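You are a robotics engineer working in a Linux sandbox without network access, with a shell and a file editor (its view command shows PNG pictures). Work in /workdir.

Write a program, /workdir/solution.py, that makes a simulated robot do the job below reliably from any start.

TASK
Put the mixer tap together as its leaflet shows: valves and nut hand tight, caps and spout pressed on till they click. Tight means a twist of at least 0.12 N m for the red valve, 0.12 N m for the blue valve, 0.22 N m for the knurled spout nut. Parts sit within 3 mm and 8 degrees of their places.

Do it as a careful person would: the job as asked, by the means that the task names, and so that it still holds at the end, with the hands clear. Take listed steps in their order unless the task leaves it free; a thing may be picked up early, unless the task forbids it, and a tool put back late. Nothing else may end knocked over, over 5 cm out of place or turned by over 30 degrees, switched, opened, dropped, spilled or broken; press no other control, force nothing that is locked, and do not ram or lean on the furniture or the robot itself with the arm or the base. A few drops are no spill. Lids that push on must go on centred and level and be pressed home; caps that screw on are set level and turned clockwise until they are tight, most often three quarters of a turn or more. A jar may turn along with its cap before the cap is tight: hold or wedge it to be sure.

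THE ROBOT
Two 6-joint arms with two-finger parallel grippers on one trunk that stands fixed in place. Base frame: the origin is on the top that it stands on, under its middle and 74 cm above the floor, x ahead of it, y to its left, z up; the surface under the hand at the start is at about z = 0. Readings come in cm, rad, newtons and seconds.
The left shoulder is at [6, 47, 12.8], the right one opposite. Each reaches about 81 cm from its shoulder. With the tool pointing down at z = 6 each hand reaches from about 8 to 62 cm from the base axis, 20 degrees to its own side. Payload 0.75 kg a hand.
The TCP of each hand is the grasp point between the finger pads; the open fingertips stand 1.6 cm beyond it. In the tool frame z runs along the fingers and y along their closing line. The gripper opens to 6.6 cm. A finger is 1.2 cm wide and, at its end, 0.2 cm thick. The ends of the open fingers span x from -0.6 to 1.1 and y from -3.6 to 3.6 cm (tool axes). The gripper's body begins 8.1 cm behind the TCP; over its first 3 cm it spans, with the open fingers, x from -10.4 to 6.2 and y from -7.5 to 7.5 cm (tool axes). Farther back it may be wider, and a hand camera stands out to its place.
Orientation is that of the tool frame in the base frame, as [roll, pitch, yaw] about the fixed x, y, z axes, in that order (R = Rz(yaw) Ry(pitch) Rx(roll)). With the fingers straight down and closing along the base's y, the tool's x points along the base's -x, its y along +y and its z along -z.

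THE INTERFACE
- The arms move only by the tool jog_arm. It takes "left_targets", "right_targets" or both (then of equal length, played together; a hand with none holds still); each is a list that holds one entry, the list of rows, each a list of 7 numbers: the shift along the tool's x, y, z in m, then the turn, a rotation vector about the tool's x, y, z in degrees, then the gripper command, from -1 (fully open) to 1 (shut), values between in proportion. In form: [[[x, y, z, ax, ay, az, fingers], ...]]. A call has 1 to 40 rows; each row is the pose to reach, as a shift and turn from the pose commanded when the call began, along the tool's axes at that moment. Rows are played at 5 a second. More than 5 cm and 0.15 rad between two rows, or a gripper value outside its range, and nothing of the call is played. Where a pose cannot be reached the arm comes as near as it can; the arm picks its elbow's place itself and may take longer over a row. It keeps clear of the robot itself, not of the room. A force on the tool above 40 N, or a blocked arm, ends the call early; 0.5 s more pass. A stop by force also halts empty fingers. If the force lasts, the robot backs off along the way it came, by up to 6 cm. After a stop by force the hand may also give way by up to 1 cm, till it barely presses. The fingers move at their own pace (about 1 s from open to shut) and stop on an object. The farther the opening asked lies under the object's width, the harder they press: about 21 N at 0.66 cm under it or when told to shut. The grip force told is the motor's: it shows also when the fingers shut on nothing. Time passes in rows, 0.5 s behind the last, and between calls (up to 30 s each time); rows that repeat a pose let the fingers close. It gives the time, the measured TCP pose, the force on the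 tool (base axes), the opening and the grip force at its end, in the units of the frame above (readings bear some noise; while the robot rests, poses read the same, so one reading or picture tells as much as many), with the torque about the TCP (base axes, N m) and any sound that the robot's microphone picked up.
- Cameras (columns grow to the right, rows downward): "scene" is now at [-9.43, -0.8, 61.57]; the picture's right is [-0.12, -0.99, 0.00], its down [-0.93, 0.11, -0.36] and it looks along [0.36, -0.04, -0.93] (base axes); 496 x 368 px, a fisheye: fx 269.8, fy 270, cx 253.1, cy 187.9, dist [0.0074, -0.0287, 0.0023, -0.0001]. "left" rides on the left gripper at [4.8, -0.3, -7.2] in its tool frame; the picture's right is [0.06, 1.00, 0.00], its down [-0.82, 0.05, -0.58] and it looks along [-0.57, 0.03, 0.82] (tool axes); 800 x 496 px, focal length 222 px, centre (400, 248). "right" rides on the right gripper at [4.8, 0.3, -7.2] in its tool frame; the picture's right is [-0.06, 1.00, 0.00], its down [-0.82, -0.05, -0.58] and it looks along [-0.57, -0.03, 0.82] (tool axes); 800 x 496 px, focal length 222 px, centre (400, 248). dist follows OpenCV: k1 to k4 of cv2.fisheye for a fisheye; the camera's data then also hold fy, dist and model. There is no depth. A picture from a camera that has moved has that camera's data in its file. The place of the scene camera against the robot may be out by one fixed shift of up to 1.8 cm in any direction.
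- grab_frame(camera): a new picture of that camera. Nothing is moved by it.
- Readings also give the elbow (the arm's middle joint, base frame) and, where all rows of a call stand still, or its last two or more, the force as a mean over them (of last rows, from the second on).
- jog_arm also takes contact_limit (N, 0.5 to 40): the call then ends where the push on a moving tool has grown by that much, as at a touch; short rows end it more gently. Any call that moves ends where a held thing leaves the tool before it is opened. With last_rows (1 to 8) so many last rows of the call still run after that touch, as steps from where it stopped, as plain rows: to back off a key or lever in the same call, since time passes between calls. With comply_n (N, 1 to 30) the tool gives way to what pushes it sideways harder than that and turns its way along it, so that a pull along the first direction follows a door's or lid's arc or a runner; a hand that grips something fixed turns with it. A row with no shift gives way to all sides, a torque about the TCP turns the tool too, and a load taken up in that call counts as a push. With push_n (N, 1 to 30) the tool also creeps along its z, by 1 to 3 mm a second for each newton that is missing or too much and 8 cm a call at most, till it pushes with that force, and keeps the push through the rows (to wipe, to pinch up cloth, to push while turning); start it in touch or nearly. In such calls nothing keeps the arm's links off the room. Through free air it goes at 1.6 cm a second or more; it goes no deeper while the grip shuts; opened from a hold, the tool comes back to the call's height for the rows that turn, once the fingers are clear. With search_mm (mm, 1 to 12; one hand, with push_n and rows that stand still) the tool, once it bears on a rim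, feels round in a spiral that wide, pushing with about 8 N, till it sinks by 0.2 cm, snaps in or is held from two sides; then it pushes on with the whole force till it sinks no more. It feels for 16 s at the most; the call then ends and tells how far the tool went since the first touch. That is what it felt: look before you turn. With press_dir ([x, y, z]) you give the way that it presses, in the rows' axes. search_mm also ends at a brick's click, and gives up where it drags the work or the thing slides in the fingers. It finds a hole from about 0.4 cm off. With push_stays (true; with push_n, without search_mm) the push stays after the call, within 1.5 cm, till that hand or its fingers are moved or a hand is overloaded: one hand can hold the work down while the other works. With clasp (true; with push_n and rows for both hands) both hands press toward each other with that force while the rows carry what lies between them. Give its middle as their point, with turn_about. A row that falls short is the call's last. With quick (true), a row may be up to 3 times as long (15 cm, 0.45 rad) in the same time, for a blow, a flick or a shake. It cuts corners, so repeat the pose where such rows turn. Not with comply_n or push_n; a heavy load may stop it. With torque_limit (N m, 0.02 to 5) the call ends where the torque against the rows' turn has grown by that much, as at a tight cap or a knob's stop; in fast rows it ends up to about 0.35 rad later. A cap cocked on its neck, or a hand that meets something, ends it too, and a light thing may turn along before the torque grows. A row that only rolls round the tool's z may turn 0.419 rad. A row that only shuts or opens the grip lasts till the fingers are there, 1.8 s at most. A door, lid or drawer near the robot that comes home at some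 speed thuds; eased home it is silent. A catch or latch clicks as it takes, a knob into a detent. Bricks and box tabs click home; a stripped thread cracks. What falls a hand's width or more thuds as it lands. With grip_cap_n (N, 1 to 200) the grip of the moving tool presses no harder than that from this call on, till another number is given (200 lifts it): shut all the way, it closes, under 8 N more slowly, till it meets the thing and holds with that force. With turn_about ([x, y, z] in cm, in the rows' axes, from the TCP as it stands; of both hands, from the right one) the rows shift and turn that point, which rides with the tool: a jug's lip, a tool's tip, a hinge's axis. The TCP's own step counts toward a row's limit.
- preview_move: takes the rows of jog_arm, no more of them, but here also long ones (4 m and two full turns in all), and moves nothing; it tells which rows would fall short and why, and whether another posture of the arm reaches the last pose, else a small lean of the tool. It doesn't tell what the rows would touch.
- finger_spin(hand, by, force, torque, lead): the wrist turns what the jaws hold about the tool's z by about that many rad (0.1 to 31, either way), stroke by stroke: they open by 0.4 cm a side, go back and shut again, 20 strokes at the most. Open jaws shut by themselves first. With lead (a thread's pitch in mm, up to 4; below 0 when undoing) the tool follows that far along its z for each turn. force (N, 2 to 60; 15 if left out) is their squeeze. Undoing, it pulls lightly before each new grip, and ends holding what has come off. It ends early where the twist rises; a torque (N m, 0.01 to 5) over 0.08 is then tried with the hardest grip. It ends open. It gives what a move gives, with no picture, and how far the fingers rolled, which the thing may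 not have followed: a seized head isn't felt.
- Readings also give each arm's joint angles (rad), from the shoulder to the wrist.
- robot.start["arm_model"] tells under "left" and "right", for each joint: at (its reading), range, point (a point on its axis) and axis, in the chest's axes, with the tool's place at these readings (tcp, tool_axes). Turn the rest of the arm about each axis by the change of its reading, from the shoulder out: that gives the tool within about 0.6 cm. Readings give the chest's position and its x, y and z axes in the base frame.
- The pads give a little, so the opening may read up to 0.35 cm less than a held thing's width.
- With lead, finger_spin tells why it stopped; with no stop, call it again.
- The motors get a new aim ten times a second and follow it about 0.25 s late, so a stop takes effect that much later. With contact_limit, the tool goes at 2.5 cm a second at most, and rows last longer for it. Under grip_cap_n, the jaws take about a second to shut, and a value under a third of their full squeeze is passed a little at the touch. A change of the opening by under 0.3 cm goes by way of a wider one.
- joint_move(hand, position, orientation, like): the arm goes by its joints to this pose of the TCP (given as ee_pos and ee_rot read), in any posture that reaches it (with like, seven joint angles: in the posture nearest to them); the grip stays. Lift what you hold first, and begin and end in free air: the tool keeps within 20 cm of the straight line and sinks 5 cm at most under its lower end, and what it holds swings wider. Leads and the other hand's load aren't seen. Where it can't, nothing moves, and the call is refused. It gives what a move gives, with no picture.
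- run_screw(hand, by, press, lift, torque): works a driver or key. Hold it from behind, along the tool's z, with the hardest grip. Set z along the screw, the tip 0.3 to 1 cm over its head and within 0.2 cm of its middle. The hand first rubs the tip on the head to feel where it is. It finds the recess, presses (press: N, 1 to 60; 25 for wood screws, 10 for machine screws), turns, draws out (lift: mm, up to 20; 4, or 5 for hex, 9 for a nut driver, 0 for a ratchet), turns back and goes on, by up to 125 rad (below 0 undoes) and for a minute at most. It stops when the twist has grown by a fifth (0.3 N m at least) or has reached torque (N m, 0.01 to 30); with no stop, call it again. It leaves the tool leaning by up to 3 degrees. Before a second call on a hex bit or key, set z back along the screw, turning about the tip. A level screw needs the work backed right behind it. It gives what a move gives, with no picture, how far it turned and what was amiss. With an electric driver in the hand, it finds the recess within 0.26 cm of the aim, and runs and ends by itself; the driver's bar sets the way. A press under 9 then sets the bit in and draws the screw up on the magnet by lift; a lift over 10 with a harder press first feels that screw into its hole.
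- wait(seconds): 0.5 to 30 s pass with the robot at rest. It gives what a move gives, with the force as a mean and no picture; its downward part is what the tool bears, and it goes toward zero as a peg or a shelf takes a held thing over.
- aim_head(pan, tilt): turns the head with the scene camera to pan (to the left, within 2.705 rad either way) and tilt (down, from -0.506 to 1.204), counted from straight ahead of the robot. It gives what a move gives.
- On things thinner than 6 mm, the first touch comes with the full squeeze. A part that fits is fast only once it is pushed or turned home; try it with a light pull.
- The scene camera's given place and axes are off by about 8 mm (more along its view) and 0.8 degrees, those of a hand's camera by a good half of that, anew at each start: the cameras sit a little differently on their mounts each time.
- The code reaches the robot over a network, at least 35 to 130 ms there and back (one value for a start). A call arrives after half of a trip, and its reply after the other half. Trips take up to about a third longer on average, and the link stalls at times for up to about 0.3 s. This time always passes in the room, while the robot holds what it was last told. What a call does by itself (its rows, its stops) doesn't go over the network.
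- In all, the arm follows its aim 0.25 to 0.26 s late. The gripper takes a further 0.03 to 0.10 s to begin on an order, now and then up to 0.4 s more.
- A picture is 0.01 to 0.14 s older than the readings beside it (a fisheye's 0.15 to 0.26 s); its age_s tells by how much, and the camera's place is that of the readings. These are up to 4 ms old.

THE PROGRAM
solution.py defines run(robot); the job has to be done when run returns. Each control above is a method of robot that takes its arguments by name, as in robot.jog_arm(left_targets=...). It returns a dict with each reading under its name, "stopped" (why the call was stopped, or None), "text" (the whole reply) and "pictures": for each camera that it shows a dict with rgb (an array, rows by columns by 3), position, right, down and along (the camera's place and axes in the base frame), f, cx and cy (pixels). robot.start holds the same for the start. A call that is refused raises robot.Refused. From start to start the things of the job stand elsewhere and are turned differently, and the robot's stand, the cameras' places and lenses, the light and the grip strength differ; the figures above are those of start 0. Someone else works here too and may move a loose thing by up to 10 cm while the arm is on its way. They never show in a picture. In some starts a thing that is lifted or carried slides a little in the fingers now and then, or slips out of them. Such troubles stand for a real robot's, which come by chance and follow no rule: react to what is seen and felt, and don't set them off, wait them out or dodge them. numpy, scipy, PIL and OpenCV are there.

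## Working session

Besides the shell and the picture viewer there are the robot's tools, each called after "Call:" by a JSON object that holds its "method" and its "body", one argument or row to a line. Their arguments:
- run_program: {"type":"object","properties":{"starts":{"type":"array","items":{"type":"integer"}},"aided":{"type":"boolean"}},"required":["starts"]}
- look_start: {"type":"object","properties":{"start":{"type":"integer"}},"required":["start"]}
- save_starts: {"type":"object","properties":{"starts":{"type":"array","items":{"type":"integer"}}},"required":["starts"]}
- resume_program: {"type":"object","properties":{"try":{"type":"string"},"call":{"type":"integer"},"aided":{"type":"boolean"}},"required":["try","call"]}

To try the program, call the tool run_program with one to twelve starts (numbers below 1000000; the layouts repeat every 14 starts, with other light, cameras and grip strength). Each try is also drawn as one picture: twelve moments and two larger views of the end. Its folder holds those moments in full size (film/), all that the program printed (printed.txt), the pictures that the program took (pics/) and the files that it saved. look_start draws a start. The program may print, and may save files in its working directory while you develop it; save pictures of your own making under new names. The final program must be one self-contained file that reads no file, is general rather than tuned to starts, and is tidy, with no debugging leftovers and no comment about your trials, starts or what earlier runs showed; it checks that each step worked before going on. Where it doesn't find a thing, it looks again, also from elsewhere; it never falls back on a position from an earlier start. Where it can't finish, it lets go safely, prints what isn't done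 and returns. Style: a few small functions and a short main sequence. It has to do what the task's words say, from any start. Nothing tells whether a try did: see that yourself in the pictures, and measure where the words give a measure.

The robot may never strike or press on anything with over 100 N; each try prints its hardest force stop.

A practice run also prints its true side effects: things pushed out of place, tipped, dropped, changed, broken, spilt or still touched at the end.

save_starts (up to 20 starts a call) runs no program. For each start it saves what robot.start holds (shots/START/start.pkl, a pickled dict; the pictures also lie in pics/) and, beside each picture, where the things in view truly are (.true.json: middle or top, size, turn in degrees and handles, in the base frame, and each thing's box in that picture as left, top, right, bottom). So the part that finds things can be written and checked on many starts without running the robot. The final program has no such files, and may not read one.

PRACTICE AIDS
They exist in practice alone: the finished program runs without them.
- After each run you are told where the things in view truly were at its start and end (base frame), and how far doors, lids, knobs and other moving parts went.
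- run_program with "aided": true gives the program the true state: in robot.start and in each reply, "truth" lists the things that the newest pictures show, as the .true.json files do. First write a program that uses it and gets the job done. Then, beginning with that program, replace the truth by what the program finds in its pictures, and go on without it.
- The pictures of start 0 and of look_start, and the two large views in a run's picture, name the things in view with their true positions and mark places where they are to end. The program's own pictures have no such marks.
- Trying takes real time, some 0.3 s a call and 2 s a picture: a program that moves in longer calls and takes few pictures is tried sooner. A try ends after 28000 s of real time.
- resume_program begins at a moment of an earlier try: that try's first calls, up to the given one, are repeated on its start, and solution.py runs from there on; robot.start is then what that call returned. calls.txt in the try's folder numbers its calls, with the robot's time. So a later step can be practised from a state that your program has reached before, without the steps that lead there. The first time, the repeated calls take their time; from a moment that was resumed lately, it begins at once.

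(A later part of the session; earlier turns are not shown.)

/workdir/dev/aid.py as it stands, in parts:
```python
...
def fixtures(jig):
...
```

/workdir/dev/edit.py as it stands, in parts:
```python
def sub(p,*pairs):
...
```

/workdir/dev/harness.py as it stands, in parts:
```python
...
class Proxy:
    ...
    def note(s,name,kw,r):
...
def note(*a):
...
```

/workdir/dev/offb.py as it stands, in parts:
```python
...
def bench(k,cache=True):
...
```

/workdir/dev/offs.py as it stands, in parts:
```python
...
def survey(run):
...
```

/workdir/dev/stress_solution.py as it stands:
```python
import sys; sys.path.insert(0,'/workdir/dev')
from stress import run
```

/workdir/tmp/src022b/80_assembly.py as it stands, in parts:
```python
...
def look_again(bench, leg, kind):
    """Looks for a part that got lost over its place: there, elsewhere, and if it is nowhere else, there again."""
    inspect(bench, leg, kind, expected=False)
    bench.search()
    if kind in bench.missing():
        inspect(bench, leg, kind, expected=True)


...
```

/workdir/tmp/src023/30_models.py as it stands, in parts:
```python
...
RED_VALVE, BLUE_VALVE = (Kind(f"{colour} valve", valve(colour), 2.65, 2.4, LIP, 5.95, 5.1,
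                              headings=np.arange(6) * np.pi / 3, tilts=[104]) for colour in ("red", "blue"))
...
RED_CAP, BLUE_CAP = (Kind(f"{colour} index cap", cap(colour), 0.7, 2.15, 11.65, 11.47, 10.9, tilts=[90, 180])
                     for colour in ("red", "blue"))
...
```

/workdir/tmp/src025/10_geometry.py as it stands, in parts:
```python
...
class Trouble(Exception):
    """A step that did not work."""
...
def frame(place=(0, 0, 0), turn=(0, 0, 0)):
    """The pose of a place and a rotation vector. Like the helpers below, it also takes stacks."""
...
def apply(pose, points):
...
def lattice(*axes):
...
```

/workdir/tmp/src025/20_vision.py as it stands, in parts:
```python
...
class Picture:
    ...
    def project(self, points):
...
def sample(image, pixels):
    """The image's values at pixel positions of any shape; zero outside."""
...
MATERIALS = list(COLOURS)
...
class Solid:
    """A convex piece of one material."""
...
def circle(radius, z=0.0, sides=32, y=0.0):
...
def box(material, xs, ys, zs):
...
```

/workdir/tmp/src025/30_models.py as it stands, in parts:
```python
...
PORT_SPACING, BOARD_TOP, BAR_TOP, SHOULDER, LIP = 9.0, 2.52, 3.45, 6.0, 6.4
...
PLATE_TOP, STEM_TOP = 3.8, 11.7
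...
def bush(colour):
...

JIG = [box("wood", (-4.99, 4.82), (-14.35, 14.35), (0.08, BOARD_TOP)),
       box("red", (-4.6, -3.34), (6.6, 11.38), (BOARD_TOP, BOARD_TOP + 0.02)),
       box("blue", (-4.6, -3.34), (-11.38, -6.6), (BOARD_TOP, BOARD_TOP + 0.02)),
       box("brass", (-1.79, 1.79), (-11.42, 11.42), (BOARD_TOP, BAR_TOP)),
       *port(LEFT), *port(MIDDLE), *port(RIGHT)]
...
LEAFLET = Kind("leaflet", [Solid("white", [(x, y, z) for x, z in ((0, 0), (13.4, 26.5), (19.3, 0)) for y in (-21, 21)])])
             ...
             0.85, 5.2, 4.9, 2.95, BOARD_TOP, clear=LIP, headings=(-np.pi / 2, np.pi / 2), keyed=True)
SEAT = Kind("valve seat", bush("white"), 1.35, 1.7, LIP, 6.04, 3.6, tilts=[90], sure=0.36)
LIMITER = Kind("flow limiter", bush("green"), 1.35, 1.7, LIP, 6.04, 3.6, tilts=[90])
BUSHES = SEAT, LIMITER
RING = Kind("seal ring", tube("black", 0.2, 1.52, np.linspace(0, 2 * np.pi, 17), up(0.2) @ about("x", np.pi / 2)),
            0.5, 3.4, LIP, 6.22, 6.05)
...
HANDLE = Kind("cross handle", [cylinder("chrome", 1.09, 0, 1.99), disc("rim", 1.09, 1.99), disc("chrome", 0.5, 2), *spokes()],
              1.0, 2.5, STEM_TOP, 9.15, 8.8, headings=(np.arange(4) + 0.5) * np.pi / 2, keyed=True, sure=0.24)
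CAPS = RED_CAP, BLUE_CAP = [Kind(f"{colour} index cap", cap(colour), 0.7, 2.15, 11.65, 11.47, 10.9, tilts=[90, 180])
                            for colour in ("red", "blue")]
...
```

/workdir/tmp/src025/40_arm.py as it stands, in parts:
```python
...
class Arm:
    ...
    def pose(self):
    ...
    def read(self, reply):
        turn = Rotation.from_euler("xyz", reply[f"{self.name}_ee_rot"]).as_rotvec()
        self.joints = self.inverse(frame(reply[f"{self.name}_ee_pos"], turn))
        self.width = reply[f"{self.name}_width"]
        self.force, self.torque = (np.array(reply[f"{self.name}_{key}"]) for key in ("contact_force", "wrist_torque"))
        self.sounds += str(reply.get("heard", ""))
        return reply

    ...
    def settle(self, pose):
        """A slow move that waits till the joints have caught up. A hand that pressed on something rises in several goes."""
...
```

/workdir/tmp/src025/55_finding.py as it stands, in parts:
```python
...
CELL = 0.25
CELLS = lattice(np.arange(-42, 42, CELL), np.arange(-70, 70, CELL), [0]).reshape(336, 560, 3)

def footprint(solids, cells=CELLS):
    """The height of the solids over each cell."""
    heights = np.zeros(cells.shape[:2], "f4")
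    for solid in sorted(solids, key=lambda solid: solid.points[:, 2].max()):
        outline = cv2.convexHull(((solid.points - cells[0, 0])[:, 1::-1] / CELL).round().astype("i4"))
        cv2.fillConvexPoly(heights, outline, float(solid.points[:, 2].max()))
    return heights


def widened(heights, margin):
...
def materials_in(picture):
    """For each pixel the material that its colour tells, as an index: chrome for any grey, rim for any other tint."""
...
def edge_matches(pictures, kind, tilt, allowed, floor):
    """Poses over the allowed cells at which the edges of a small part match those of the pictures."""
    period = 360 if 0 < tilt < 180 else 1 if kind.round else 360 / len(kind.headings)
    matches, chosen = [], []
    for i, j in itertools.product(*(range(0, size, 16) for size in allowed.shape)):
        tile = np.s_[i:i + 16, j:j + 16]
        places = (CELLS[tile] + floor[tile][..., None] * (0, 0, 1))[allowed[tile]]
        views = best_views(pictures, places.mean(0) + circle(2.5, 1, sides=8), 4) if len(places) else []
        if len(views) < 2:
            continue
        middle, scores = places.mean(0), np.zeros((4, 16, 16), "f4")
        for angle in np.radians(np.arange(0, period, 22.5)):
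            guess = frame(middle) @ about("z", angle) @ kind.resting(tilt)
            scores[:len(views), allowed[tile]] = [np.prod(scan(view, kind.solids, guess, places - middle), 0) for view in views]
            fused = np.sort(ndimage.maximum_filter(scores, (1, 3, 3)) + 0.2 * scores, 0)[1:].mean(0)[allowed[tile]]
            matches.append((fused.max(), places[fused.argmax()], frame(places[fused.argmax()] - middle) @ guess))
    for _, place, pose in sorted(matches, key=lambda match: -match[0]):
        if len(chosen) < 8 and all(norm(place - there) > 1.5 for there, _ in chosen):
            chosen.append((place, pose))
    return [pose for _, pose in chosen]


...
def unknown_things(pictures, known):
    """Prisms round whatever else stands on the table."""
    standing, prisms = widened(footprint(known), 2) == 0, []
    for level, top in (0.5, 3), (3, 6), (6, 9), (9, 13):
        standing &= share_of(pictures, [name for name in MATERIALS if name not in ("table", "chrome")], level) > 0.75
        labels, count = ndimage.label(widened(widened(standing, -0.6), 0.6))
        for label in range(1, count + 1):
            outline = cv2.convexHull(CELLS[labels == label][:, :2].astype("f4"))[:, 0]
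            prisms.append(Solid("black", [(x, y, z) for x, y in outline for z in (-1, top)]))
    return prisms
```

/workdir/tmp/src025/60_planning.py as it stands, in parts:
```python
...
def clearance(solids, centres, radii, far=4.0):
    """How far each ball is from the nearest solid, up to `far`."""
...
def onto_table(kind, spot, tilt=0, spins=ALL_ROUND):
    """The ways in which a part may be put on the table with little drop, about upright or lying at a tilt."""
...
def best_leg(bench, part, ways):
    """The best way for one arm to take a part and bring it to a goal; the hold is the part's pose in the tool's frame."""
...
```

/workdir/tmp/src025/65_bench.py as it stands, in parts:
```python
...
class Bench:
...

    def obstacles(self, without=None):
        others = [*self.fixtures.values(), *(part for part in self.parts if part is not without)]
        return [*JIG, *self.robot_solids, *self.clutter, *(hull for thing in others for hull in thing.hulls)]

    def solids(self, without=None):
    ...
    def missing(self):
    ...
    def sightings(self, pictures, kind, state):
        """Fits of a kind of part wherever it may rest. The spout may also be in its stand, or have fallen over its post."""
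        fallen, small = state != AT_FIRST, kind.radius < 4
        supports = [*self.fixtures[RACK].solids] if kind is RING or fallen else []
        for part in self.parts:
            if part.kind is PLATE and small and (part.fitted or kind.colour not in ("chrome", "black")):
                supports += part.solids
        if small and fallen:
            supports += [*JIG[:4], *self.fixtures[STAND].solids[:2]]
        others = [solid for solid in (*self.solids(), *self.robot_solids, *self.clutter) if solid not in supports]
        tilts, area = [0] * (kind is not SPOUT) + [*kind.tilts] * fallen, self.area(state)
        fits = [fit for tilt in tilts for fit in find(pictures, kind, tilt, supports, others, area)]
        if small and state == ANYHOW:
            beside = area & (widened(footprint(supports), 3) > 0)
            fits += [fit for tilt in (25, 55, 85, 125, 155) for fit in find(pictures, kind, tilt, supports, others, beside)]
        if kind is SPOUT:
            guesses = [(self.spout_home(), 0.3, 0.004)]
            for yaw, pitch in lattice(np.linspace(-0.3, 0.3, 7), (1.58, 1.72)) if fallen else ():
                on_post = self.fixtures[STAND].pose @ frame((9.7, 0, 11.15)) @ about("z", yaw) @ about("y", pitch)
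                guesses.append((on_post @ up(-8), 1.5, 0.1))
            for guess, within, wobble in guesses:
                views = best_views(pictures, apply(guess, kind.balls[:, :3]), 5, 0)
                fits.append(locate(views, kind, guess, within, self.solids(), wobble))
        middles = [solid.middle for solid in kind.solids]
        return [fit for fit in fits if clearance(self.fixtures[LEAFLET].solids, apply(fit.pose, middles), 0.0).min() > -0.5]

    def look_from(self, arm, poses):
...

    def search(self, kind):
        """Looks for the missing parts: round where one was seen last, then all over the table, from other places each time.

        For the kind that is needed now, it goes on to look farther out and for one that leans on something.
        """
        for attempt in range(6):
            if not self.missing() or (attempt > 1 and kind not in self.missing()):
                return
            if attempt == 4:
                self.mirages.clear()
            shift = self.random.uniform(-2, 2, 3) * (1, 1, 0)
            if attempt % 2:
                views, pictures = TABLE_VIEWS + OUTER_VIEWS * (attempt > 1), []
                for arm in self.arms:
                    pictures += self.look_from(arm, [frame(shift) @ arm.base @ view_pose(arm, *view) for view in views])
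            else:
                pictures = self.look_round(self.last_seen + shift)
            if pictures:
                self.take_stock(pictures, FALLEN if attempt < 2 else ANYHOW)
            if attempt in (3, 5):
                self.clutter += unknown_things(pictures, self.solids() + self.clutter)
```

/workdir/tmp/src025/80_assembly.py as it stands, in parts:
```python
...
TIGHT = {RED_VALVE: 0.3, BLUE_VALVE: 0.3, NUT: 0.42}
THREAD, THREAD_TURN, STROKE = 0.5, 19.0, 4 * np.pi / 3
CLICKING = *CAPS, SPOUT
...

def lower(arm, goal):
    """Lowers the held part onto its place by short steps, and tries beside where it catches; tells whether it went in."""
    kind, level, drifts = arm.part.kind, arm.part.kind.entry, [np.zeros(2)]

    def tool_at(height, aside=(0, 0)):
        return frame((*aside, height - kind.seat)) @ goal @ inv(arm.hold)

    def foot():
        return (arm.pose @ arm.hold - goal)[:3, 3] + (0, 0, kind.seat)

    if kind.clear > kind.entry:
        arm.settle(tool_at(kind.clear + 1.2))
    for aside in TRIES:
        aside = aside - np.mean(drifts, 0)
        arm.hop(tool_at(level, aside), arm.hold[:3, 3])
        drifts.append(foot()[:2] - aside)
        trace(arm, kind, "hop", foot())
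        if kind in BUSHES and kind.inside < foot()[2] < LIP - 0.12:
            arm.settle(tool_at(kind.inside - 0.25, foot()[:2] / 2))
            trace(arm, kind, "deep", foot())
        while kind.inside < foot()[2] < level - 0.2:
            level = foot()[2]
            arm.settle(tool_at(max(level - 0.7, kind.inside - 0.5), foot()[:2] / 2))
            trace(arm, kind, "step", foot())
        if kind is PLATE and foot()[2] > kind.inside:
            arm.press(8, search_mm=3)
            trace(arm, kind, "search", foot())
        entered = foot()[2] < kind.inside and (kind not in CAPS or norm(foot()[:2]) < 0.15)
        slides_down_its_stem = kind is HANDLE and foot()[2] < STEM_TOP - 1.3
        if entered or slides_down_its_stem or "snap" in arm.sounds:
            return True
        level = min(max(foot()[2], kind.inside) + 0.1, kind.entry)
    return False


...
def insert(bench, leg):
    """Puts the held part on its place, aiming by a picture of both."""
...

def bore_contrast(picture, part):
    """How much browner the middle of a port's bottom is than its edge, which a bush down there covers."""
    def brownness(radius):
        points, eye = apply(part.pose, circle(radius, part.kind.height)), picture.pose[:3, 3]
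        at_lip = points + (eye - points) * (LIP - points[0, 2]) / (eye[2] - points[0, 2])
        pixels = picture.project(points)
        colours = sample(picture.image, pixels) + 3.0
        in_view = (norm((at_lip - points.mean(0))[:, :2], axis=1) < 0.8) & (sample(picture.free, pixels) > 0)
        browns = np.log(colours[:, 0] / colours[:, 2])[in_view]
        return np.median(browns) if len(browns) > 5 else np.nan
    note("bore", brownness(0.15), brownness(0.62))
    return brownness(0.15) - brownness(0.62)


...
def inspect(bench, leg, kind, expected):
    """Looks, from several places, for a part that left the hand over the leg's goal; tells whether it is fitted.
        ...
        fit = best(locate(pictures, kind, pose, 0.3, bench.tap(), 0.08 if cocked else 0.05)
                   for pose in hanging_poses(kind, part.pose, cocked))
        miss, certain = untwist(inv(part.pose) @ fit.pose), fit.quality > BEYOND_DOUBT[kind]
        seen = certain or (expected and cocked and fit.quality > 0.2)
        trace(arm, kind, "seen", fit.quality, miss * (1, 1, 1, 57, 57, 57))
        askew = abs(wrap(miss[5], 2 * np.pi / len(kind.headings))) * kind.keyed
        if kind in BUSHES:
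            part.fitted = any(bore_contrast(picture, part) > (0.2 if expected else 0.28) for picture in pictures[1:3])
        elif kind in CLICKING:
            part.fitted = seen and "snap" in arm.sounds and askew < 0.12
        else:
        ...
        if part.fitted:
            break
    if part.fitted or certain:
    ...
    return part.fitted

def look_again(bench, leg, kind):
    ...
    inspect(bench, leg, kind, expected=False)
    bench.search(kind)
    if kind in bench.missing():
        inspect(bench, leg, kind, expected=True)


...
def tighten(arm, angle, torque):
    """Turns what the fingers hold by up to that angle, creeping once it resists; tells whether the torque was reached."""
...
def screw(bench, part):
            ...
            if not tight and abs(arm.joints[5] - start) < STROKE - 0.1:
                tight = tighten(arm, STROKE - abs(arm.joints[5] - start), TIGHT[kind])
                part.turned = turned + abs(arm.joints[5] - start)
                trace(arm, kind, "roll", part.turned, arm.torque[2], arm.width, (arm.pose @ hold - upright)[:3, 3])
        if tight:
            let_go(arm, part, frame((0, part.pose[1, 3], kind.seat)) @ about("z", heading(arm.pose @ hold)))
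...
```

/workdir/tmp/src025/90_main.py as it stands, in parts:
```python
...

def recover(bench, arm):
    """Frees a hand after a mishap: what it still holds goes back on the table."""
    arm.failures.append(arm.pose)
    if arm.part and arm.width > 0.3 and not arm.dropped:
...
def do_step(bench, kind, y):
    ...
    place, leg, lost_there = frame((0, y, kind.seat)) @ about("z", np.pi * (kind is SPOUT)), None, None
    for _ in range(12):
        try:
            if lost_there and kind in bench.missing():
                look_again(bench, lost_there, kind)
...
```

```bash
cd /workdir && for r in runs/025_start12[469]; do awk -v r=$r '/STEP/{on=($0 ~ /seal ring/); if(on) printf "\n%s %s", substr(r,15), $3} on && /: hold/ {gsub(/[\[\]]/,""); printf " H(q%.2f %.2f %.2f %.2f r%.1f t%d)", $5,$7,$8,$9,$11,$19} on && /: (hop|step|deep)/ {gsub(/[\[\]]/,""); printf " %s(%.2f %.2f %.2f|%.1f %.1f %.1f t%d)", substr($4,1,1), $5,$6, $7, $10,$11,$12, $14} on && /TROUBLE/ {printf " !!%s", substr($0, index($0,"TROUBLE")+8, 45)}' $r/notes.txt; done | cut -c1-1500; echo; awk '/STEP red valve/{on=1} /STEP blue valve/{on=0} on' runs/025_start116/notes.txt | grep -v -e " tap " -e " width " | cut -c1-170
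```

```text
124 ring+9: H(q0.42 -0.00 0.01 -0.28 r-3.5 t26) h(-0.08 -0.09 6.47|-0.1 0.0 6.1 t9) h(-0.02 0.01 6.41|0.0 0.1 6.1 t8) h(0.22 -0.19 6.45|0.2 -0.1 6.3 t3) h(-0.04 0.02 6.42|0.0 0.1 6.3 t3) h(0.13 -0.02 6.41|0.1 0.0 6.3 t3) h(-0.10 -0.01 6.41|-0.1 0.0 6.3 t3) H(q0.55 0.01 0.01 0.08 r0.3 t3) h(0.04 0.01 6.34|0.1 0.1 6.3 t2) h(0.10 0.16 6.39|0.1 0.2 6.4 t2) h(-0.04 -0.20 6.31|0.0 -0.1 6.3 t3) h(-0.03 0.27 6.36|0.0 0.3 6.4 t0) h(-0.01 0.05 6.33|0.0 0.1 6.4 t0) h(-0.14 -0.16 6.36|-0.2 -0.1 6.4 t0) H(q0.56 0.00 -0.00 -0.00 r-0.5 t1) h(-0.10 -0.14 6.38|-0.1 -0.1 6.4 t1) h(-0.05 0.11 6.39|0.0 0.1 6.4 t1) h(0.11 -0.03 6.37|0.1 0.0 6.4 t1) h(-0.02 0.11 6.39|0.0 0.1 6.4 t1) h(-0.03 -0.14 6.36|0.0 -0.1 6.4 t0) h(-0.07 0.08 6.35|-0.1 0.1 6.4 t1) !!the seal ring did not go in H(q0.74 -0.01 -0.00 -0.00 r0.6 t1) H(q0.64 -0.01 0.02 0.04 r0.6 t2) h(-0.07 -0.11 6.21|-0.1 -0.1 6.3 t1)
124 ring+0: H(q0.56 0.01 0.01 0.09 r0.5 t1) h(0.04 -0.05 6.31|0.0 -0.1 6.1 t6) h(-0.01 -0.06 6.39|-0.1 -0.1 6.2 t6) h(-0.02 0.01 6.39|-0.1 -0.1 6.2 t5) h(0.00 0.13 6.21|-0.1 0.1 6.1 t5)
124 ring-9: H(q0.73 0.06 0.01 0.04 r0.4 t0) H(q0.65 -0.00 0.01 0.02 r0.3 t1) h(0.00 -0.02 6.07|0.0 -0.1 6.1 t0)
126 ring+9: H(q0.66 0.06 0.01 -0.02 r-0.4 t2) h(-0.01 0.03 6.31|0.0 0.0 6.1 t1) h(0.03 -0.11 6.49|0.0 -0.1 6.2 t2) h(-0.01 -0.07 6.36|0.0 -0.1 6.1 t2) h(0.00 0.07 6.41|0.0 0.1 6.0 t5) h(0.01 0.05 6.31|0.0 0.0 6.1 t1) h(0.01 -0.02 6.32|0.0 0.0 6.1 t1) H(q0.64 -0.01 -0.00 -0.01 r0.2 t1) h(0.11 -0.13 6.50|0.1 -0.2 6.1 t7) h(0.09 -0.06 6.49|0.1 -0.1 6.1 t7) h(-0.06 0.04 6.34|0.0 0.0 6.1 t1) h(-0.04 0.07 6.39|0.0 0.1 6.1 t3) h(0.04 -0.12 6.49|0.1 -0.1 6.1 t6) h(-0.15 0.18 6.47|-0.1 0.2 6.1 t7) H(q0.62 0.05 -0.00 -0.09 r-2.7 t6) h(0.03 0.02 6.42|0.1 0.0 6.1 t2) h(0.08 -0.13 6.52|0.1 -0.2 6.1 t7) h(0.10 -0.16 6.53|0.1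 -0.2 6.0 t8) h(-0.05 0.24 6.50|0.0 0.2 6.1 t8) h(-0.07 0.06 6.40|0.0 0.0 6.1 t2) h(-0.02 -0.01 6.45|0.0 0.0 6.2 t1) !!the seal ring did not go in H(q0.66 -0.05 0.00 0.02 r0.4 t1) H(q0.65 -0.04 0.01 0.03 r0.5 t1) h(0.00 0.05 6.28|0.0 0.0 6.1 t1) h(-0.02 -0.01 6.44|-0.1 0.0 6.2 t2) h(0.22 -0.11 6.45|0.2 -0.1 6.0 t7) h(-0.20 -0.04 6.48|-0.2 0.0 6.1 t5) h(0.07 -0.17 6.55|0.0 -0.2 6.4 t1) h(-0.24 -0.00 6.40|-0.3 0.0 6.0 t8) H(q0.61 0.04 0.00 -0.09 r-2.6 t7) h(0.02 -0.05 6.31|0.0 0.0 6.1 t1) h(-0.03 0.02 6.27|0.0 0.0 6.1 t0) h(0.32 0.12 6.59|0.3 0.1 6.3 t2) h(-0.21 0.01 6.41|-0.2 0.0 6.0 t8) h(-0.18 -0.02 6.40|-0.2 0.0 6.0 t8) h(-0.03 -0.02 6.36|0.0 0.0 6.0 t5) H(q0.63 0.01 -0.00 -0.04 r-0.9 t4) h(0.02 0.03 6.26|0.0 0.0 6.1 t3) h(0.01 0.06 6.26|0.0 0.1 6.1 t4) h(-0.00 0.02 6.24|0.0 0.0 6.1 t3) h(-0.01 0.01 6.23|-0.1 0.0 6.1 t2) h(-0.02 -0.24 6.49|-0.1 -0.2 6.4 t1) h(-0.01 0.
126 ring+0: H(q0.60 0.04 0.01 -0.02 r0.3 t1) h(-0.06 -0.04 6.40|0.0 -0.1 6.1 t5) h(0.17 0.00 6.67|0.2 0.0 6.3 t5) h(-0.00 0.04 6.29|0.0 0.0 6.1 t1) h(-0.08 0.06 6.30|0.0 0.0 6.1 t1) h(-0.22 -0.13 6.56|-0.2 -0.2 6.3 t2) h(-0.05 0.09 6.26|0.0 0.0 6.1 t0) H(q0.58 -0.01 0.01 0.01 r1.0 t2) h(-0.05 0.05 6.24|0.0 0.0 6.1 t1) h(0.16 -0.10 6.55|0.2 -0.1 6.4 t1) h(0.05 0.02 6.47|0.1 0.0 6.3 t1) h(0.03 -0.01 6.43|0.1 0.0 6.1 t6) h(-0.04 -0.11 6.41|0.0 -0.1 6.1 t5) h(-0.07 -0.12 6.43|0.0 -0.1 6.1 t6) H(q0.56 -0.08 -0.00 0.11 r4.1 t7) h(0.04 -0.03 6.21|0.0 0.0 6.1 t2)
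126 ring-9: H(q0.79 -0.01 -0.00 0.14 r0.9 t0) H(q0.50 -0.05 -0.02 -0.05 r0.1 t4) h(0.01 0.10 6.27|-0.1 0.0 6.2 t4) h(-0.15 -0.06 6.23|-0.2 -0.2 5.9 t10) h(0.07 0.06 6.23|0.0 -0.1 6.0 t7) h(0.05 0.14 6.23|-0.1 0.0 6.0 t7) h(0.12 -0.13 6.42|0.0 -0.3 6.2 t7) h(-0.22 -0.02 6.26|-0.3 -0.2 6.0 t8) H(q0.51 0.04 -0.00 -0.08 r-1.1 t8) h(-0.03 0.04 6.29|-0.1 -0.1 6.0 t7) h(0.02 0.03 6.30|-0.1 -0.1 6.0 t7) h(0.15 0.09 6.29|0.1 0.0 6.0 t6) h(0.01 0.01 6.29|-0.1 -0.1 6.0 t7) h(-0.04 -0.02 6.36|-0.1 -0.1 6.1 t7) h(-0.16 -0.08 6.36|-0.2 -0.2 6.0 t8) H(q0.51 0.02 0.00 -0.04 r-1.1 t7) h(-0.01 0.02 6.28|-0.1 -0.1 6.0 t7) h(-0.01 -0.01 6.28|-0.1 -0.1 6.0 t8) h(0.09 0.03 6.29|0.0 -0.1 6.0 t7) h(0.05 0.01 6.28|0.0 -0.1 6.0 t7) h(-0.03 -0.17 6.41|-0.1 -0.3 6.1 t8) h(-0.07 -0.01 6.27|-0.1 -0.1 6.0 t8) !!the seal ring did not go in H(q0.62 0.05 0.02 -0.05 r-1.7 t8) H(q0.65 -0.07 0.01 -0.05 r0.1 t1) h(-0.03 0.02 6.34|-0.1 0.0 6.0 t6) h(0.08 0.05 6.26|0.0 0.0 6.1 t2) h(0.05 0.02 6.24|0.0 0.0 6.1 t2) h(0.00 0.05 6.23|0.0 0.0 6.1 t2) h(-0.01 0.03 6.28|-0.1 0.0 6.0 t4) h(-0.05 0.04 6.36|-0.1 0.0 6.1 t5) H(q0.64 0.03 0.00 -0.06 r-1.1 t5) h(0.02 -0.02 6.25|0.0 0.0 6.0 t4) h(0.04 -0.02 6.23|0.0 0.0 6.1 t2) h(0.06 0.01 6.20|0.0 0.0 6.1 t2)
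129 ring+9: H(q0.58 0.06 0.01 0.01 r-1.0 t0) h(0.06 -0.05 6.16|0.0 0.0 6.1 t2)
129 ring+0: H(q0.48 -0.03 0.01 0.09 r0.6 t0) h(-0.06 -0.05 6.10|0.0 0.0 6.1 t1)
129 ring-9: H(q0.70 -0.03 0.00 0.07 r0.1 t1) H(q0.54 -0.13 -0.01 -0.05 r-0.3 t6) h(-0.04 0.13 6.28|-0.1 0.0 6.1 t6) h(-0.00 0.07 6.26|0.0 0.0 6.1 t6) h(-0.05 0.07 6.28|-0.1 0.0 6.0 t8) h(0.09 0.12 6.26|0.0 0.0 6.1 t6) h(-0.03 -0.17 6.52|-0.1 -0.3 6.4 t6) h(-0.16 -0.08 6.38|-0.2 -0.2 6.1 t7) H(q0.52 0.01 -0.00 -0.10 r-1.6 t9) h(0.04 0.20 6.31|0.0 0.1 6.0 t8) h(-0.11 -0.00 6.36|-0.2 -0.1 6.1 t7) h(0.07 0.04 6.33|0.0 0.0 6.1 t7) h(0.02 0.07 6.29|0.0 0.0 6.0 t7) h(-0.04 -0.01 6.36|-0.1 -0.1 6.1 t8) h(-0.11 -0.09 6.43|-0.2 -0.2 6.2 t7) H(q0.57 0.02 0.00 -0.04 r-0.9 t8) h(-0.01 0.04 6.41|0.0 -0.1 6.0 t7) h(0.12 0.24 6.40|0.1 0.1 6.1 t7) h(-0.01 0.10 6.41|0.0 0.0 6.1 t7) h(0.05 0.08 6.44|0.0 0.0 6.1 t6) h(-0.23 -0.09 6.44|-0.3 -0.2 6.2 t6) h(-0.22 -0.08 6.47|-0.2 -0.2 6.2 t6) !!the seal ring did not go in H(q0.65 0.02 0.01 -0.04 r-0.8 t6) H(q0.56 -0.03 0.00 0.06 r1.1 t0) h(-0.04 0.06 6.25|0.0 0.0 6.3 t1) h(-0.03 0.05 6.09|0.0 0.0 6.1 t1)

297 463s valve+9: STEP red valve 9.00
297 463s valve+9: LEG 1.91 right [6.37 -37.13 0.05] 18.01
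299 469s valve+9: located 0.58 [0.12 -0.03 0.04]
301 470s valve+9: located 0.60 [0.00 -0.01 -0.03]
305 476s valve+9: down [0.06 0.14 0.03] [1.70 1.10 3.60]
306 477s valve+9: grip 2.32 [0.02 0.00 -0.10]
310 486s valve+9: hold 0.51 144 [0.01 0.00 0.09 0.07 -0.24 -0.02] | true [0.90 1.90 8.10] tilt 1 yaw -149.00
315 493s valve+9: hop [-0.05 -0.03 5.72] | true [0.00 0.00 5.70] tilt 1 yaw -149.00
321 498s valve+9: seen 0.46 [-0.05 0.05 0.02 0.03 1.36 0.63] | true [0.00 0.00 5.60] tilt 0 yaw -149.00
325 510s valve+9: located 0.54 [0.00 0.02 0.12]
327 511s valve+9: located 0.46 [0.01 -0.02 -0.06]
332 518s valve+9: down [-0.10 0.04 -0.02] [-0.90 0.30 -2.30]
334 526s valve+9: roll 4.18 0.02 2.30 [-0.08 -0.10 6.30] | true [0.10 0.00 6.10] tilt 1 yaw -29.00
339 533s valve+9: down [0.12 -0.17 0.13] [6.40 -9.30 0.90]
341 540s valve+9: roll 8.36 0.03 2.31 [-0.08 -0.10 5.59] | true [0.00 0.00 5.50] tilt 0 yaw 92.00
346 548s valve+9: down [-0.08 0.10 -0.24] [-1.20 1.80 1.00]
348 555s valve+9: roll 12.05 -0.02 0.00 [1.76 0.93 4.93] | true [0.00 0.00 5.50] tilt 0 yaw -59.00
349 556s valve+9: roll 12.15 0.02 0.00 [1.91 0.72 4.93] | true [0.00 0.00 5.50] tilt 0 yaw -65.00
350 557s valve+9: roll 12.24 0.00 0.00 [2.05 0.53 4.94] | true [0.00 0.00 5.50] tilt 0 yaw -67.00
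351 558s valve+9: roll 12.33 -0.04 0.00 [2.18 0.26 4.99] | true [0.00 0.00 5.50] tilt 0 yaw -67.00
352 559s valve+9: roll 12.45 -0.01 0.00 [2.27 -0.01 5.01] | true [0.00 0.00 5.50] tilt 0 yaw -67.00
356 564s valve+9: roll 12.68 0.32 0.00 [2.40 -0.45 5.13] | true [0.00 0.00 5.50] tilt 0 yaw -67.00
358 568s valve+9: TROUBLE the red valve got tight too early
363 579s valve+9: located 0.42 [0.01 0.02 0.11]
365 581s valve+9: located 0.49 [-0.02 -0.02 0.16]
369 587s valve+9: down [-0.10 -0.01 -0.45] [2.00 -1.80 2.10]
371 589s valve+9: down [-0.02 -0.01 0.07] [3.50 -5.10 -0.70]
373 597s valve+9: roll 16.86 0.03 2.35 [-0.09 -0.13 5.21] | true [0.00 0.00 5.30] tilt 0 yaw 53.00
378 604s valve+9: down [0.07 0.10 -0.09] [1.20 -1.40 2.40]
380 611s valve+9: roll 21.04 0.04 2.31 [-0.10 -0.08 4.83] | true [0.00 0.00 5.20] tilt 0 yaw 173.00
386 620s valve+9: down [0.09 -0.11 0.74] [-5.00 7.90 -0.80]
388 622s valve+9: down [0.24 -0.14 0.54] [4.80 -6.40 1.10]
390 624s valve+9: down [-0.08 0.05 -0.18] [4.50 -6.40 1.50]
397 637s valve+9: roll 25.47 0.24 2.31 [-0.15 -0.12 4.84] | true [0.00 0.00 5.10] tilt 0 yaw -80.00
402 645s valve+9: down [0.06 0.21 -0.25] [6.70 -8.60 0.00]
407 651s valve+9: roll 25.85 0.47 2.30 [0.21 0.37 4.92] | true [0.00 0.00 5.10] tilt 0 yaw -87.00
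```

```bash
cd /workdir && for r in runs/025_start*; do awk -v r=$r '/STEP/{on=($0 ~ /valve seat|limiter|cross handle/); if(on) printf "\n%s %s", substr(r,15), $3} on && /: (hop|step|deep)/ {gsub(/[\[\]]/,""); printf " %s(%.2f|%.1f t%d)", substr($4,1,1), $7, $12, $14} on && /TROUBLE/ {printf " !%s", substr($0, index($0,"TROUBLE")+8, 35)}' $r/notes.txt; done | cut -c1-230 | awk 'NF>8 || /!/'; grep -h -B3 -A6 "lost what" runs/025_start1{13,16,25}/notes.txt | cut -c1-140 | grep -e TROUBLE -e found -e "grip "
```

```text
113 seat+9: h(6.45|6.4 t1) h(6.34|6.3 t1) h(6.06|6.0 t1) d(6.05|6.0 t1) s(6.06|6.0 t1) h(6.07|6.0 t1) d(6.06|6.0 t1) h(6.07|6.0 t1) d(6.06|6.0 t1) h(6.07|6.0 t1) d(6.07|6.0 t1) h(6.26|6.3 t1) d(5.93|6.0 t6)
113 limiter+0: h(6.37|6.4 t1) h(6.26|6.3 t1) d(6.06|6.1 t1) s(6.06|6.1 t1) h(6.07|6.1 t0) d(6.01|6.1 t1)
113 handle+9: h(11.36|11.4 t2) s(10.50|10.5 t3) s(9.98|10.0 t3) s(9.69|9.7 t3) s(9.16|9.1 t3) s(8.66|8.7 t3)
113 handle-9: h(11.34|11.2 t4) s(10.50|10.4 t3) s(9.70|9.6 t3) s(9.38|9.3 t3) s(8.76|8.6 t3)
116 handle+9: !the cross handle is not where it wa h(11.30|11.3 t2) s(10.71|10.8 t1) s(10.01|10.1 t2) s(9.73|9.9 t1) s(9.13|9.2 t1)
116 handle-9: !the right hand lost what it held h(11.28|11.4 t1) s(10.56|10.7 t1) s(9.96|10.0 t2) s(9.25|9.4 t1) s(8.69|8.8 t1)
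124 handle+9: h(11.31|11.2 t2) s(10.82|10.7 t3) s(10.09|9.9 t3) s(9.41|9.3 t2) s(8.89|8.7 t2)
124 handle-9: h(11.31|11.3 t1) s(10.48|10.4 t1) s(9.71|9.7 t1) s(8.85|8.8 t1)
125 handle+9: h(11.16|11.2 t1) s(10.80|10.9 t1) s(10.33|10.4 t1) s(9.61|9.7 t1) s(8.70|8.8 t1)
125 handle-9: !the right hand lost what it held h(11.42|11.3 t5) s(10.74|10.7 t5) s(10.22|10.2 t5) s(9.63|9.6 t5) s(9.06|9.0 t4)
126 handle+9: h(11.37|11.3 t2) s(10.70|10.7 t2) s(9.85|9.8 t2) s(9.29|9.3 t2) s(8.69|8.7 t2)
126 handle-9: h(11.34|11.4 t2) s(10.64|10.6 t2) s(9.97|9.9 t3) s(9.37|9.3 t3) s(8.68|8.7 t3)
127 limiter+0: h(6.29|6.4 t0) h(6.27|6.4 t1) d(6.28|6.4 t0) h(6.28|6.4 t0) h(6.28|6.4 t1) d(6.02|6.2 t0)
127 handle+9: h(11.42|11.4 t2) s(10.31|10.3 t2) s(9.82|9.8 t2) s(9.21|9.2 t3) s(8.66|8.7 t2)
127 handle-9: h(11.39|11.3 t3) s(10.42|10.4 t2) s(9.84|9.8 t2) s(9.55|9.5 t2) s(8.88|8.8 t2)
128 handle+9: h(11.40|11.5 t2) s(11.41|11.5 t2) h(10.97|11.0 t2) s(10.03|10.0 t3) s(9.63|9.7 t3) s(8.62|8.7 t3)
128 handle-9: h(11.26|11.4 t0) s(10.53|10.7 t0) s(9.81|10.0 t0) s(9.13|9.3 t0)
129 seat-9: h(6.11|6.0 t0) d(6.07|6.0 t0) s(6.07|6.0 t1) h(6.04|6.0 t0)
129 handle+9: h(11.33|11.4 t1) s(10.49|10.5 t1) s(9.90|9.9 t1) s(9.27|9.3 t1) s(8.71|8.7 t1)
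129 handle-9: h(11.40|11.4 t3) s(10.58|10.7 t3) s(9.95|10.0 t3) s(9.30|9.3 t3) s(8.71|8.7 t3)
131 handle+9: h(11.49|11.5 t1) s(10.38|10.4 t0) s(9.82|9.9 t1) s(9.06|9.1 t1)
131 handle-9: h(11.42|11.4 t2) s(10.89|10.9 t2) s(10.23|10.2 t2) s(9.49|9.5 t2) s(8.75|8.8 t2)
132 handle+9: h(11.37|11.3 t1) s(10.28|10.2 t2) s(9.57|9.5 t2) s(8.80|8.7 t1)
132 handle-9: h(11.43|11.4 t3) s(10.79|10.8 t3) s(10.14|10.2 t3) s(9.52|9.6 t3) s(8.95|9.0 t3)
133 handle+9: h(11.30|11.3 t3) s(10.50|10.6 t2) s(10.43|10.5 t3) h(10.16|10.2 t3) s(9.27|9.3 t3) s(8.73|8.8 t3)
133 handle-9: h(11.39|11.5 t1) s(10.60|10.7 t1) s(9.91|10.0 t1) s(9.30|9.3 t1) s(8.68|8.7 t1)
610 999s shroud+9: grip 4.20 [0.00 0.00 0.08]
612 1002s shroud+9: TROUBLE the left hand lost what it held
626 1019s shroud+9: found valve shroud 0.32 [-12.84 24.95 2.32] 91.00
673 1092s handle-9: grip 2.46 [0.00 0.00 -0.11]
675 1094s handle-9: TROUBLE the right hand lost what it held
689 1121s handle-9: found cross handle 0.39 [-23.55 8.94 -0.05] 0.00
527 864s shroud-9: grip 4.30 [0.03 0.00 -0.07]
529 867s shroud-9: TROUBLE the right hand lost what it held
544 892s shroud-9: found valve shroud 0.36 [-12.94 8.15 2.24] 90.98
649 1074s handle-9: grip 2.74 [0.00 0.00 -0.08]
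651 1078s handle-9: TROUBLE the right hand lost what it held
664 1099s handle-9: found cross handle 0.43 [-23.73 6.11 0.02] 0.01
```

```bash
cd /workdir && cat > /tmp/e2.py <<'EOF'
import sys; sys.path.insert(0,'/workdir/dev')
from edit import sub
sub('src/30_models.py',
 ('bush("white"), 1.35, 1.7, LIP, 6.04, 3.6','bush("white"), 1.35, 1.7, LIP, 6.1, 3.6'),
 ('bush("green"), 1.35, 1.7, LIP, 6.04, 3.6','bush("green"), 1.35, 1.7, LIP, 6.1, 3.6'))
sub('src/40_arm.py',
 ('''        self.width = reply[f"{self.name}_width"]
''','''        self.width, self.time = reply[f"{self.name}_width"], reply["time"]
'''))
sub('src/55_finding.py',
 ('''def footprint(solids, cells=CELLS):''','''def tiles(size):
    return [np.s_[i:i + size, j:j + size] for i in range(0, CELLS.shape[0], size) for j in range(0, CELLS.shape[1], size)]


def footprint(solids, cells=CELLS):'''),
 ('''    for i, j in itertools.product(*(range(0, size, 16) for size in allowed.shape)):
        tile = np.s_[i:i + 16, j:j + 16]
''','''    for tile in tiles(16):
'''),
 ('''    """Prisms round whatever else stands on the table."""''',
  '''    """Prisms round whatever else stands on the table, tile by tile so that they leave the gaps free."""'''),
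 ('''        labels, count = ndimage.label(widened(widened(standing, -0.6), 0.6))
        for label in range(1, count + 1):
            outline = cv2.convexHull(CELLS[labels == label][:, :2].astype("f4"))[:, 0]
            prisms.append(Solid("black", [(x, y, z) for x, y in outline for z in (-1, top)]))
''','''        taken = widened(widened(standing, -0.6), 0.6) > 0
        for places in (CELLS[tile][taken[tile]] for tile in tiles(28) if taken[tile].any()):
            corners = (places[:, None, :2] + lattice((-0.5, 0.5), (-0.5, 0.5)) * CELL).reshape(-1, 2)
            outline = cv2.convexHull(corners.astype("f4"))[:, 0]
            prisms.append(Solid("black", [(x, y, z) for x, y in outline for z in (-1, top)]))
'''))
sub('src/65_bench.py',
 ('''        middles = [solid.middle for solid in kind.solids]
        return [fit for fit in fits if clearance(self.fixtures[LEAFLET].solids, apply(fit.pose, middles), 0.0).min() > -0.5]
''','''        return [fit for fit in fits if not self.printed(kind, fit)]

    def printed(self, kind, fit):
        """Whether a fit may be mere print: a drawing in the leaflet, or the jig's label of the part's colour."""
        middles = apply(fit.pose, [solid.middle for solid in kind.solids])
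        labels = [solid for solid in JIG_LABELS if MATERIALS[solid.material] == kind.colour and fit.quality < 0.5]
        return clearance(self.fixtures[LEAFLET].solids, middles, 0.0).min() < -0.5 or clearance(labels, middles, 0.0).min() < 2
'''),
 ('''    def search(self, kind):''','''    def search(self, kind=None):'''))
sub('src/30_models.py',
 ('''JIG = [box("wood", (-4.99, 4.82), (-14.35, 14.35), (0.08, BOARD_TOP)),
       box("red", (-4.6, -3.34), (6.6, 11.38), (BOARD_TOP, BOARD_TOP + 0.02)),
       box("blue", (-4.6, -3.34), (-11.38, -6.6), (BOARD_TOP, BOARD_TOP + 0.02)),
''','''JIG_LABELS = [box("red", (-4.6, -3.34), (6.6, 11.38), (BOARD_TOP, BOARD_TOP + 0.02)),
              box("blue", (-4.6, -3.34), (-11.38, -6.6), (BOARD_TOP, BOARD_TOP + 0.02))]
JIG = [box("wood", (-4.99, 4.82), (-14.35, 14.35), (0.08, BOARD_TOP)), *JIG_LABELS,
'''))
sub('src/80_assembly.py',
 ('''        if kind in BUSHES and kind.inside < foot()[2] < LIP - 0.12:
            arm.settle(tool_at(kind.inside - 0.25, foot()[:2] / 2))
''','''        if kind in BUSHES and LIP - 0.4 < foot()[2] < LIP - 0.12:
            arm.settle(tool_at(LIP - 0.6, foot()[:2] / 2))
'''),
 ('''        entered = foot()[2] < kind.inside and (kind not in CAPS or norm(foot()[:2]) < 0.15)
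        slides_down_its_stem = kind is HANDLE and foot()[2] < STEM_TOP - 1.3
        if entered or slides_down_its_stem or "snap" in arm.sounds:
            return True
''','''        if "snap" in arm.sounds or has_entered(kind, foot()):
            return True
'''),
 ('''def lower(arm, goal):''','''def has_entered(kind, foot):
    """Whether a part with its foot there is in its place, or will slide home when it is let go."""
    height, off_centre = foot[2], norm(foot[:2])
    if kind is HANDLE:
        return height < STEM_TOP - 1.3
    if kind is RING and off_centre < 0.09:
        return height < LIP - 0.07
    return height < kind.inside and (kind not in CAPS or off_centre < 0.15)


def lower(arm, goal):'''),
 ('''def bore_contrast(picture, part):
    """How much browner the middle of a port's bottom is than its edge, which a bush down there covers."""
    def brownness(radius):
        points, eye = apply(part.pose, circle(radius, part.kind.height)), picture.pose[:3, 3]
        at_lip = points + (eye - points) * (LIP - points[0, 2]) / (eye[2] - points[0, 2])
        pixels = picture.project(points)
        colours = sample(picture.image, pixels) + 3.0
        in_view = (norm((at_lip - points.mean(0))[:, :2], axis=1) < 0.8) & (sample(picture.free, pixels) > 0)
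        browns = np.log(colours[:, 0] / colours[:, 2])[in_view]
        return np.median(browns) if len(browns) > 5 else np.nan
    note("bore", brownness(0.15), brownness(0.62))
    return brownness(0.15) - brownness(0.62)
''','''def brownness(picture, points, percentile=50):
    """How brown the picture is at these points; NaN if it shows too few of them."""
    pixels = picture.project(points)
    colours = sample(picture.image, pixels) + 3.0
    browns = np.log(colours[:, 0] / colours[:, 2])[sample(picture.free, pixels) > 0]
    return np.percentile(browns, percentile) if len(browns) > 5 else np.nan


def bore_contrast(picture, part):
    """How much browner the middle of a port's bottom is than its edge, which a bush down there covers."""
    def in_view(radius):
        points, eye = apply(part.pose, circle(radius, part.kind.height)), picture.pose[:3, 3]
        at_lip = points + (eye - points) * (LIP - points[0, 2]) / (eye[2] - points[0, 2])
        return points[norm((at_lip - points.mean(0))[:, :2], axis=1) < 0.8]
    return brownness(picture, in_view(0.15)) - brownness(picture, in_view(0.62))


def shoulder_contrast(picture, part):
    """How much browner a port's lip is all round than its shoulder, which a seal ring covers."""
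    lip, shoulder = (apply(part.pose, circle(radius, 0.33)) for radius in (1.07, 1.52))
    return brownness(picture, lip, 15) - brownness(picture, shoulder, 85)
'''),
 ('''        elif kind in CLICKING:
            part.fitted = seen''','''        elif kind is RING and not certain:
            part.fitted = any(shoulder_contrast(picture, part) > 0.2 for picture in pictures)
        elif kind in CLICKING:
            part.fitted = seen'''),
 ('''    bench.search(kind)
    if kind in bench.missing():
        inspect(''','''    bench.search()
    if kind in bench.missing():
        inspect('''),
 ('''                tight = tighten(arm, STROKE - abs(arm.joints[5] - start), TIGHT[kind])
''','''                tight = tighten(arm, STROKE - abs(arm.joints[5] - start), TIGHT[kind])
                if arm.width < kind.width - 0.5:
                    raise Trouble(f"the fingers slid off the {kind.name}")
'''))
sub('src/90_main.py',
 ('''

def recover(bench, arm):''','''ATTEMPTS, PATIENCE_SECONDS = 12, 1000


def recover(bench, arm):'''),
 ('''    for _ in range(12):
        try:
''','''    deadline = bench.time() + PATIENCE_SECONDS
    for _ in range(ATTEMPTS):
        if bench.time() > deadline:
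            break
        try:
'''))
sub('src/65_bench.py',
 ('''    def obstacles(self, without=None):''','''    def time(self):
        return max(arm.time for arm in self.arms)

    def obstacles(self, without=None):'''))
EOF
python3 /tmp/e2.py && ./build.sh && sed -n 1,14p src/90_main.py && cat dev/offs.py
```

```text
1757 dev/core.py


# ---------------------------------------------------------------- the job

STEPS = [(PLATE, MIDDLE), (SEAT, LEFT), (SEAT, RIGHT), (LIMITER, MIDDLE), (RING, LEFT), (RING, MIDDLE), (RING, RIGHT),
         (RED_VALVE, LEFT), (BLUE_VALVE, RIGHT), (NUT, MIDDLE), (SHROUD, LEFT), (SHROUD, RIGHT), (HANDLE, LEFT), (HANDLE, RIGHT),
         (RED_CAP, LEFT), (BLUE_CAP, RIGHT), (SPOUT, MIDDLE)]
ATTEMPTS, PATIENCE_SECONDS = 12, 1000


def recover(bench, arm):
    """Frees a hand after a mishap: what it still holds goes back on the table."""
    arm.failures.append(arm.pose)
    if arm.part and arm.width > 0.3 and not arm.dropped:
"""offline: the survey of wrapped runs against the truth"""
from off import *
from core import *
import collections
C.note=lambda *a:None
KINDS={'cover plate':PLATE,'valve seat':SEAT,'flow limiter':LIMITER,'seal ring':RING,'red valve':RED_VALVE,'blue valve':BLUE_VALVE,'knurled spout nut':NUT,'valve shroud':SHROUD,'cross handle':HANDLE,'red index cap':RED_CAP,'blue index cap':BLUE_CAP,'swan neck spout':SPOUT}
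def survey(run):
    L=load(run); b=state_bench(L,'plate+0'); A={a.name:a for a in b.arms}; P=logpics(run,'survey')
    for p in P: p.arm=A[p.hand]; p.pose=p.arm.pose_at(p.joints)@p.arm.mount
    J=jig_of(int(run.split('start')[1])); T=collections.defaultdict(set)
    for p in P:
        for t in p.truth or []:
            if t['name'] in KINDS: T[KINDS[t['name']]].add(tuple(np.array(t['centre'])-J))
    return b,P,T
if __name__=='__main__':
  for run in sys.argv[1:]:
    t0=time.time(); b,P,T=survey(run); old=b.fixtures; b.parts,b.fixtures,b.clutter=[],{},[]; Q=collections.defaultdict(list); s0=Bench.sightings
    def sg(s,pictures,kind,fallen):
        F=s0(s,pictures,kind,fallen)
        for f in F:
            c=apply(f.pose,[(kind.points.min(0)+kind.points.max(0))/2])[0]; Q[kind].append((f.quality,min([norm((c-t)[:2]) for t in T[kind]] or [9])<.8,c))
        return F
    Bench.sightings=sg; b.take_stock(P,0); Bench.sightings=s0
    bad=[(p.kind.name,p.pose[:2,3].round(1)) for p in b.parts if min(norm((apply(p.pose,[(p.kind.points.min(0)+p.kind.points.max(0))/2])[0]-t)[:2]) for t in T[p.kind] or [np.full(3,99.)])>.8]
    tight=[f'{k.name.split()[-1]} {min([q for q,ok,c in v if ok] or [0]):.2f}/{max([q for q,ok,c in v if not ok] or [0]):.2f}' for k,v in Q.items() if min([q for q,ok,c in v if ok] or [0])-max([q for q,ok,c in v if not ok] or [0])<.12]
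    print(run,'%.0fs'%(time.time()-t0),'missing',[k.name for k in b.missing()],'wrong',bad,'fixtures',np.array([norm((old[k].pose-b.fixtures[k].pose)[:3,3]) for k in old]),*tight,flush=True)
```

```bash
cd /workdir && cat > /tmp/e3.py <<'EOF'
import sys; sys.path.insert(0,'/workdir/dev')
from edit import sub
sub('src/80_assembly.py',
 ('def brownness(picture, points, percentile=50):','def brownness(picture, points, in_view=True, percentile=50):'),
 ('[sample(picture.free, pixels) > 0]\n    return np.percentile','[in_view & (sample(picture.free, pixels) > 0)]\n    return np.percentile'),
 ('    def in_view(radius):','    def bottom(radius):'),
 ('''        return points[norm((at_lip - points.mean(0))[:, :2], axis=1) < 0.8]
    return brownness(picture, in_view(0.15)) - brownness(picture, in_view(0.62))
''','''        return brownness(picture, points, in_view=norm((at_lip - points.mean(0))[:, :2], axis=1) < 0.8)
    return bottom(0.15) - bottom(0.62)
'''),
 ('brownness(picture, lip, 15) - brownness(picture, shoulder, 85)','brownness(picture, lip, percentile=15) - brownness(picture, shoulder, percentile=85)'))
sub('src/65_bench.py',
 ('''        return clearance(self.fixtures[LEAFLET].solids, middles, 0.0).min() < -0.5 or clearance(labels, middles, 0.0).min() < 2
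''','''        return clearance(self.fixtures[LEAFLET].solids, middles, 0.0).min() < -0.5 or clearance(labels, middles, 0.0).min() < 1.5
'''))
EOF
python3 /tmp/e3.py && ./build.sh; grep -h ": roll" runs/02[15]_start*/notes.txt | awk '{k=substr($3,1,3); if(!(k in m)||($7<m[k]&&$7>0.1))m[k]=$7; if($7<0.1)z++} END{for(k in m)print k,m[k]; print "zero",z}'; grep -l "roll [0-9.]* [-0-9.]* 0.0" runs/02*/notes.txt
cat > /tmp/clut.py <<'EOF'
import sys; sys.path.insert(0,"/workdir/dev")
from offs import *
for run in sys.argv[1:]:
    b,P,T=survey(run)
    for p in P: p.materials=materials_in(p)
    def costs():
        out=[]; t0=time.time()
        for part in b.parts:
            y={RED_VALVE:9,BLUE_VALVE:-9,RED_CAP:9,BLUE_CAP:-9}.get(part.kind,0)
            out.append(min(best_leg(b,part,onto_table(part.kind,frame((-15,0,0)))).cost,999))
        return np.array(out),time.time()-t0
    c0,t0=costs(); n0=len(b.clutter); t=time.time(); b.clutter=unknown_things(P,b.solids()); t=time.time()-t; c1,t1=costs()
    print(run,n0,'->',len(b.clutter),'%.1fs'%t,'plan %.1f -> %.1f s'%(t0,t1),[(p.kind.name,round(x),round(y)) for p,x,y in zip(b.parts,c0,c1) if abs(x-y)>1 or y>30],flush=True)
    if run.endswith('128'): cv2.imwrite('/workdir/tmp/clut.png',cv2.resize(np.dstack([footprint(b.clutter)*18+40*(footprint(b.clutter)>0),footprint(b.solids())*25,footprint(b.solids())*25]).clip(0,255).astype('u1')[::-1,::-1],None,fx=2,fy=2))
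EOF
cd dev; export OMP_NUM_THREADS=1 OPENBLAS_NUM_THREADS=1; (timeout 280 python3 /tmp/clut.py 025_start128 025_start126 025_start133 025_start130 & timeout 280 python3 /tmp/clut.py 025_start124 025_start132 025_start113 025_start131; wait)
```

```text
1757 dev/core.py
val 2.25
nut 4.18
zero 6
runs/025_start116/notes.txt
025_start128 49 -> 240 0.9s plan 4.8 -> 9.4 s [('red valve', 75, 0), ('blue index cap', 394, 21)]
025_start124 59 -> 244 0.9s plan 5.2 -> 9.2 s [('red index cap', 46, 46), ('blue index cap', 50, 50), ('seal ring', 87, 87), ('seal ring', 84, 84), ('seal ring', 82, 82), ('cross handle', 35, 35), ('cross handle', 35, 35)]
025_start126 51 -> 254 0.8s plan 5.1 -> 10.4 s []
025_start132 62 -> 251 1.3s plan 5.5 -> 11.6 s []
025_start133 47 -> 247 1.3s plan 5.3 -> 11.7 s []
025_start113 50 -> 244 1.3s plan 4.9 -> 9.7 s []
025_start131 53 -> 246 1.1s plan 5.5 -> 8.5 s [('red index cap', 80, 80), ('blue index cap', 74, 74), ('seal ring', 94, 94), ('seal ring', 97, 97), ('seal ring', 95, 95), ('cross handle', 41, 41), ('cross handle', 42, 42)]
025_start130 61 -> 244 1.3s plan 5.2 -> 9.8 s [('red index cap', 44, 44), ('blue index cap', 54, 54), ('seal ring', 73, 73), ('seal ring', 71, 72), ('seal ring', 72, 72)]
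```

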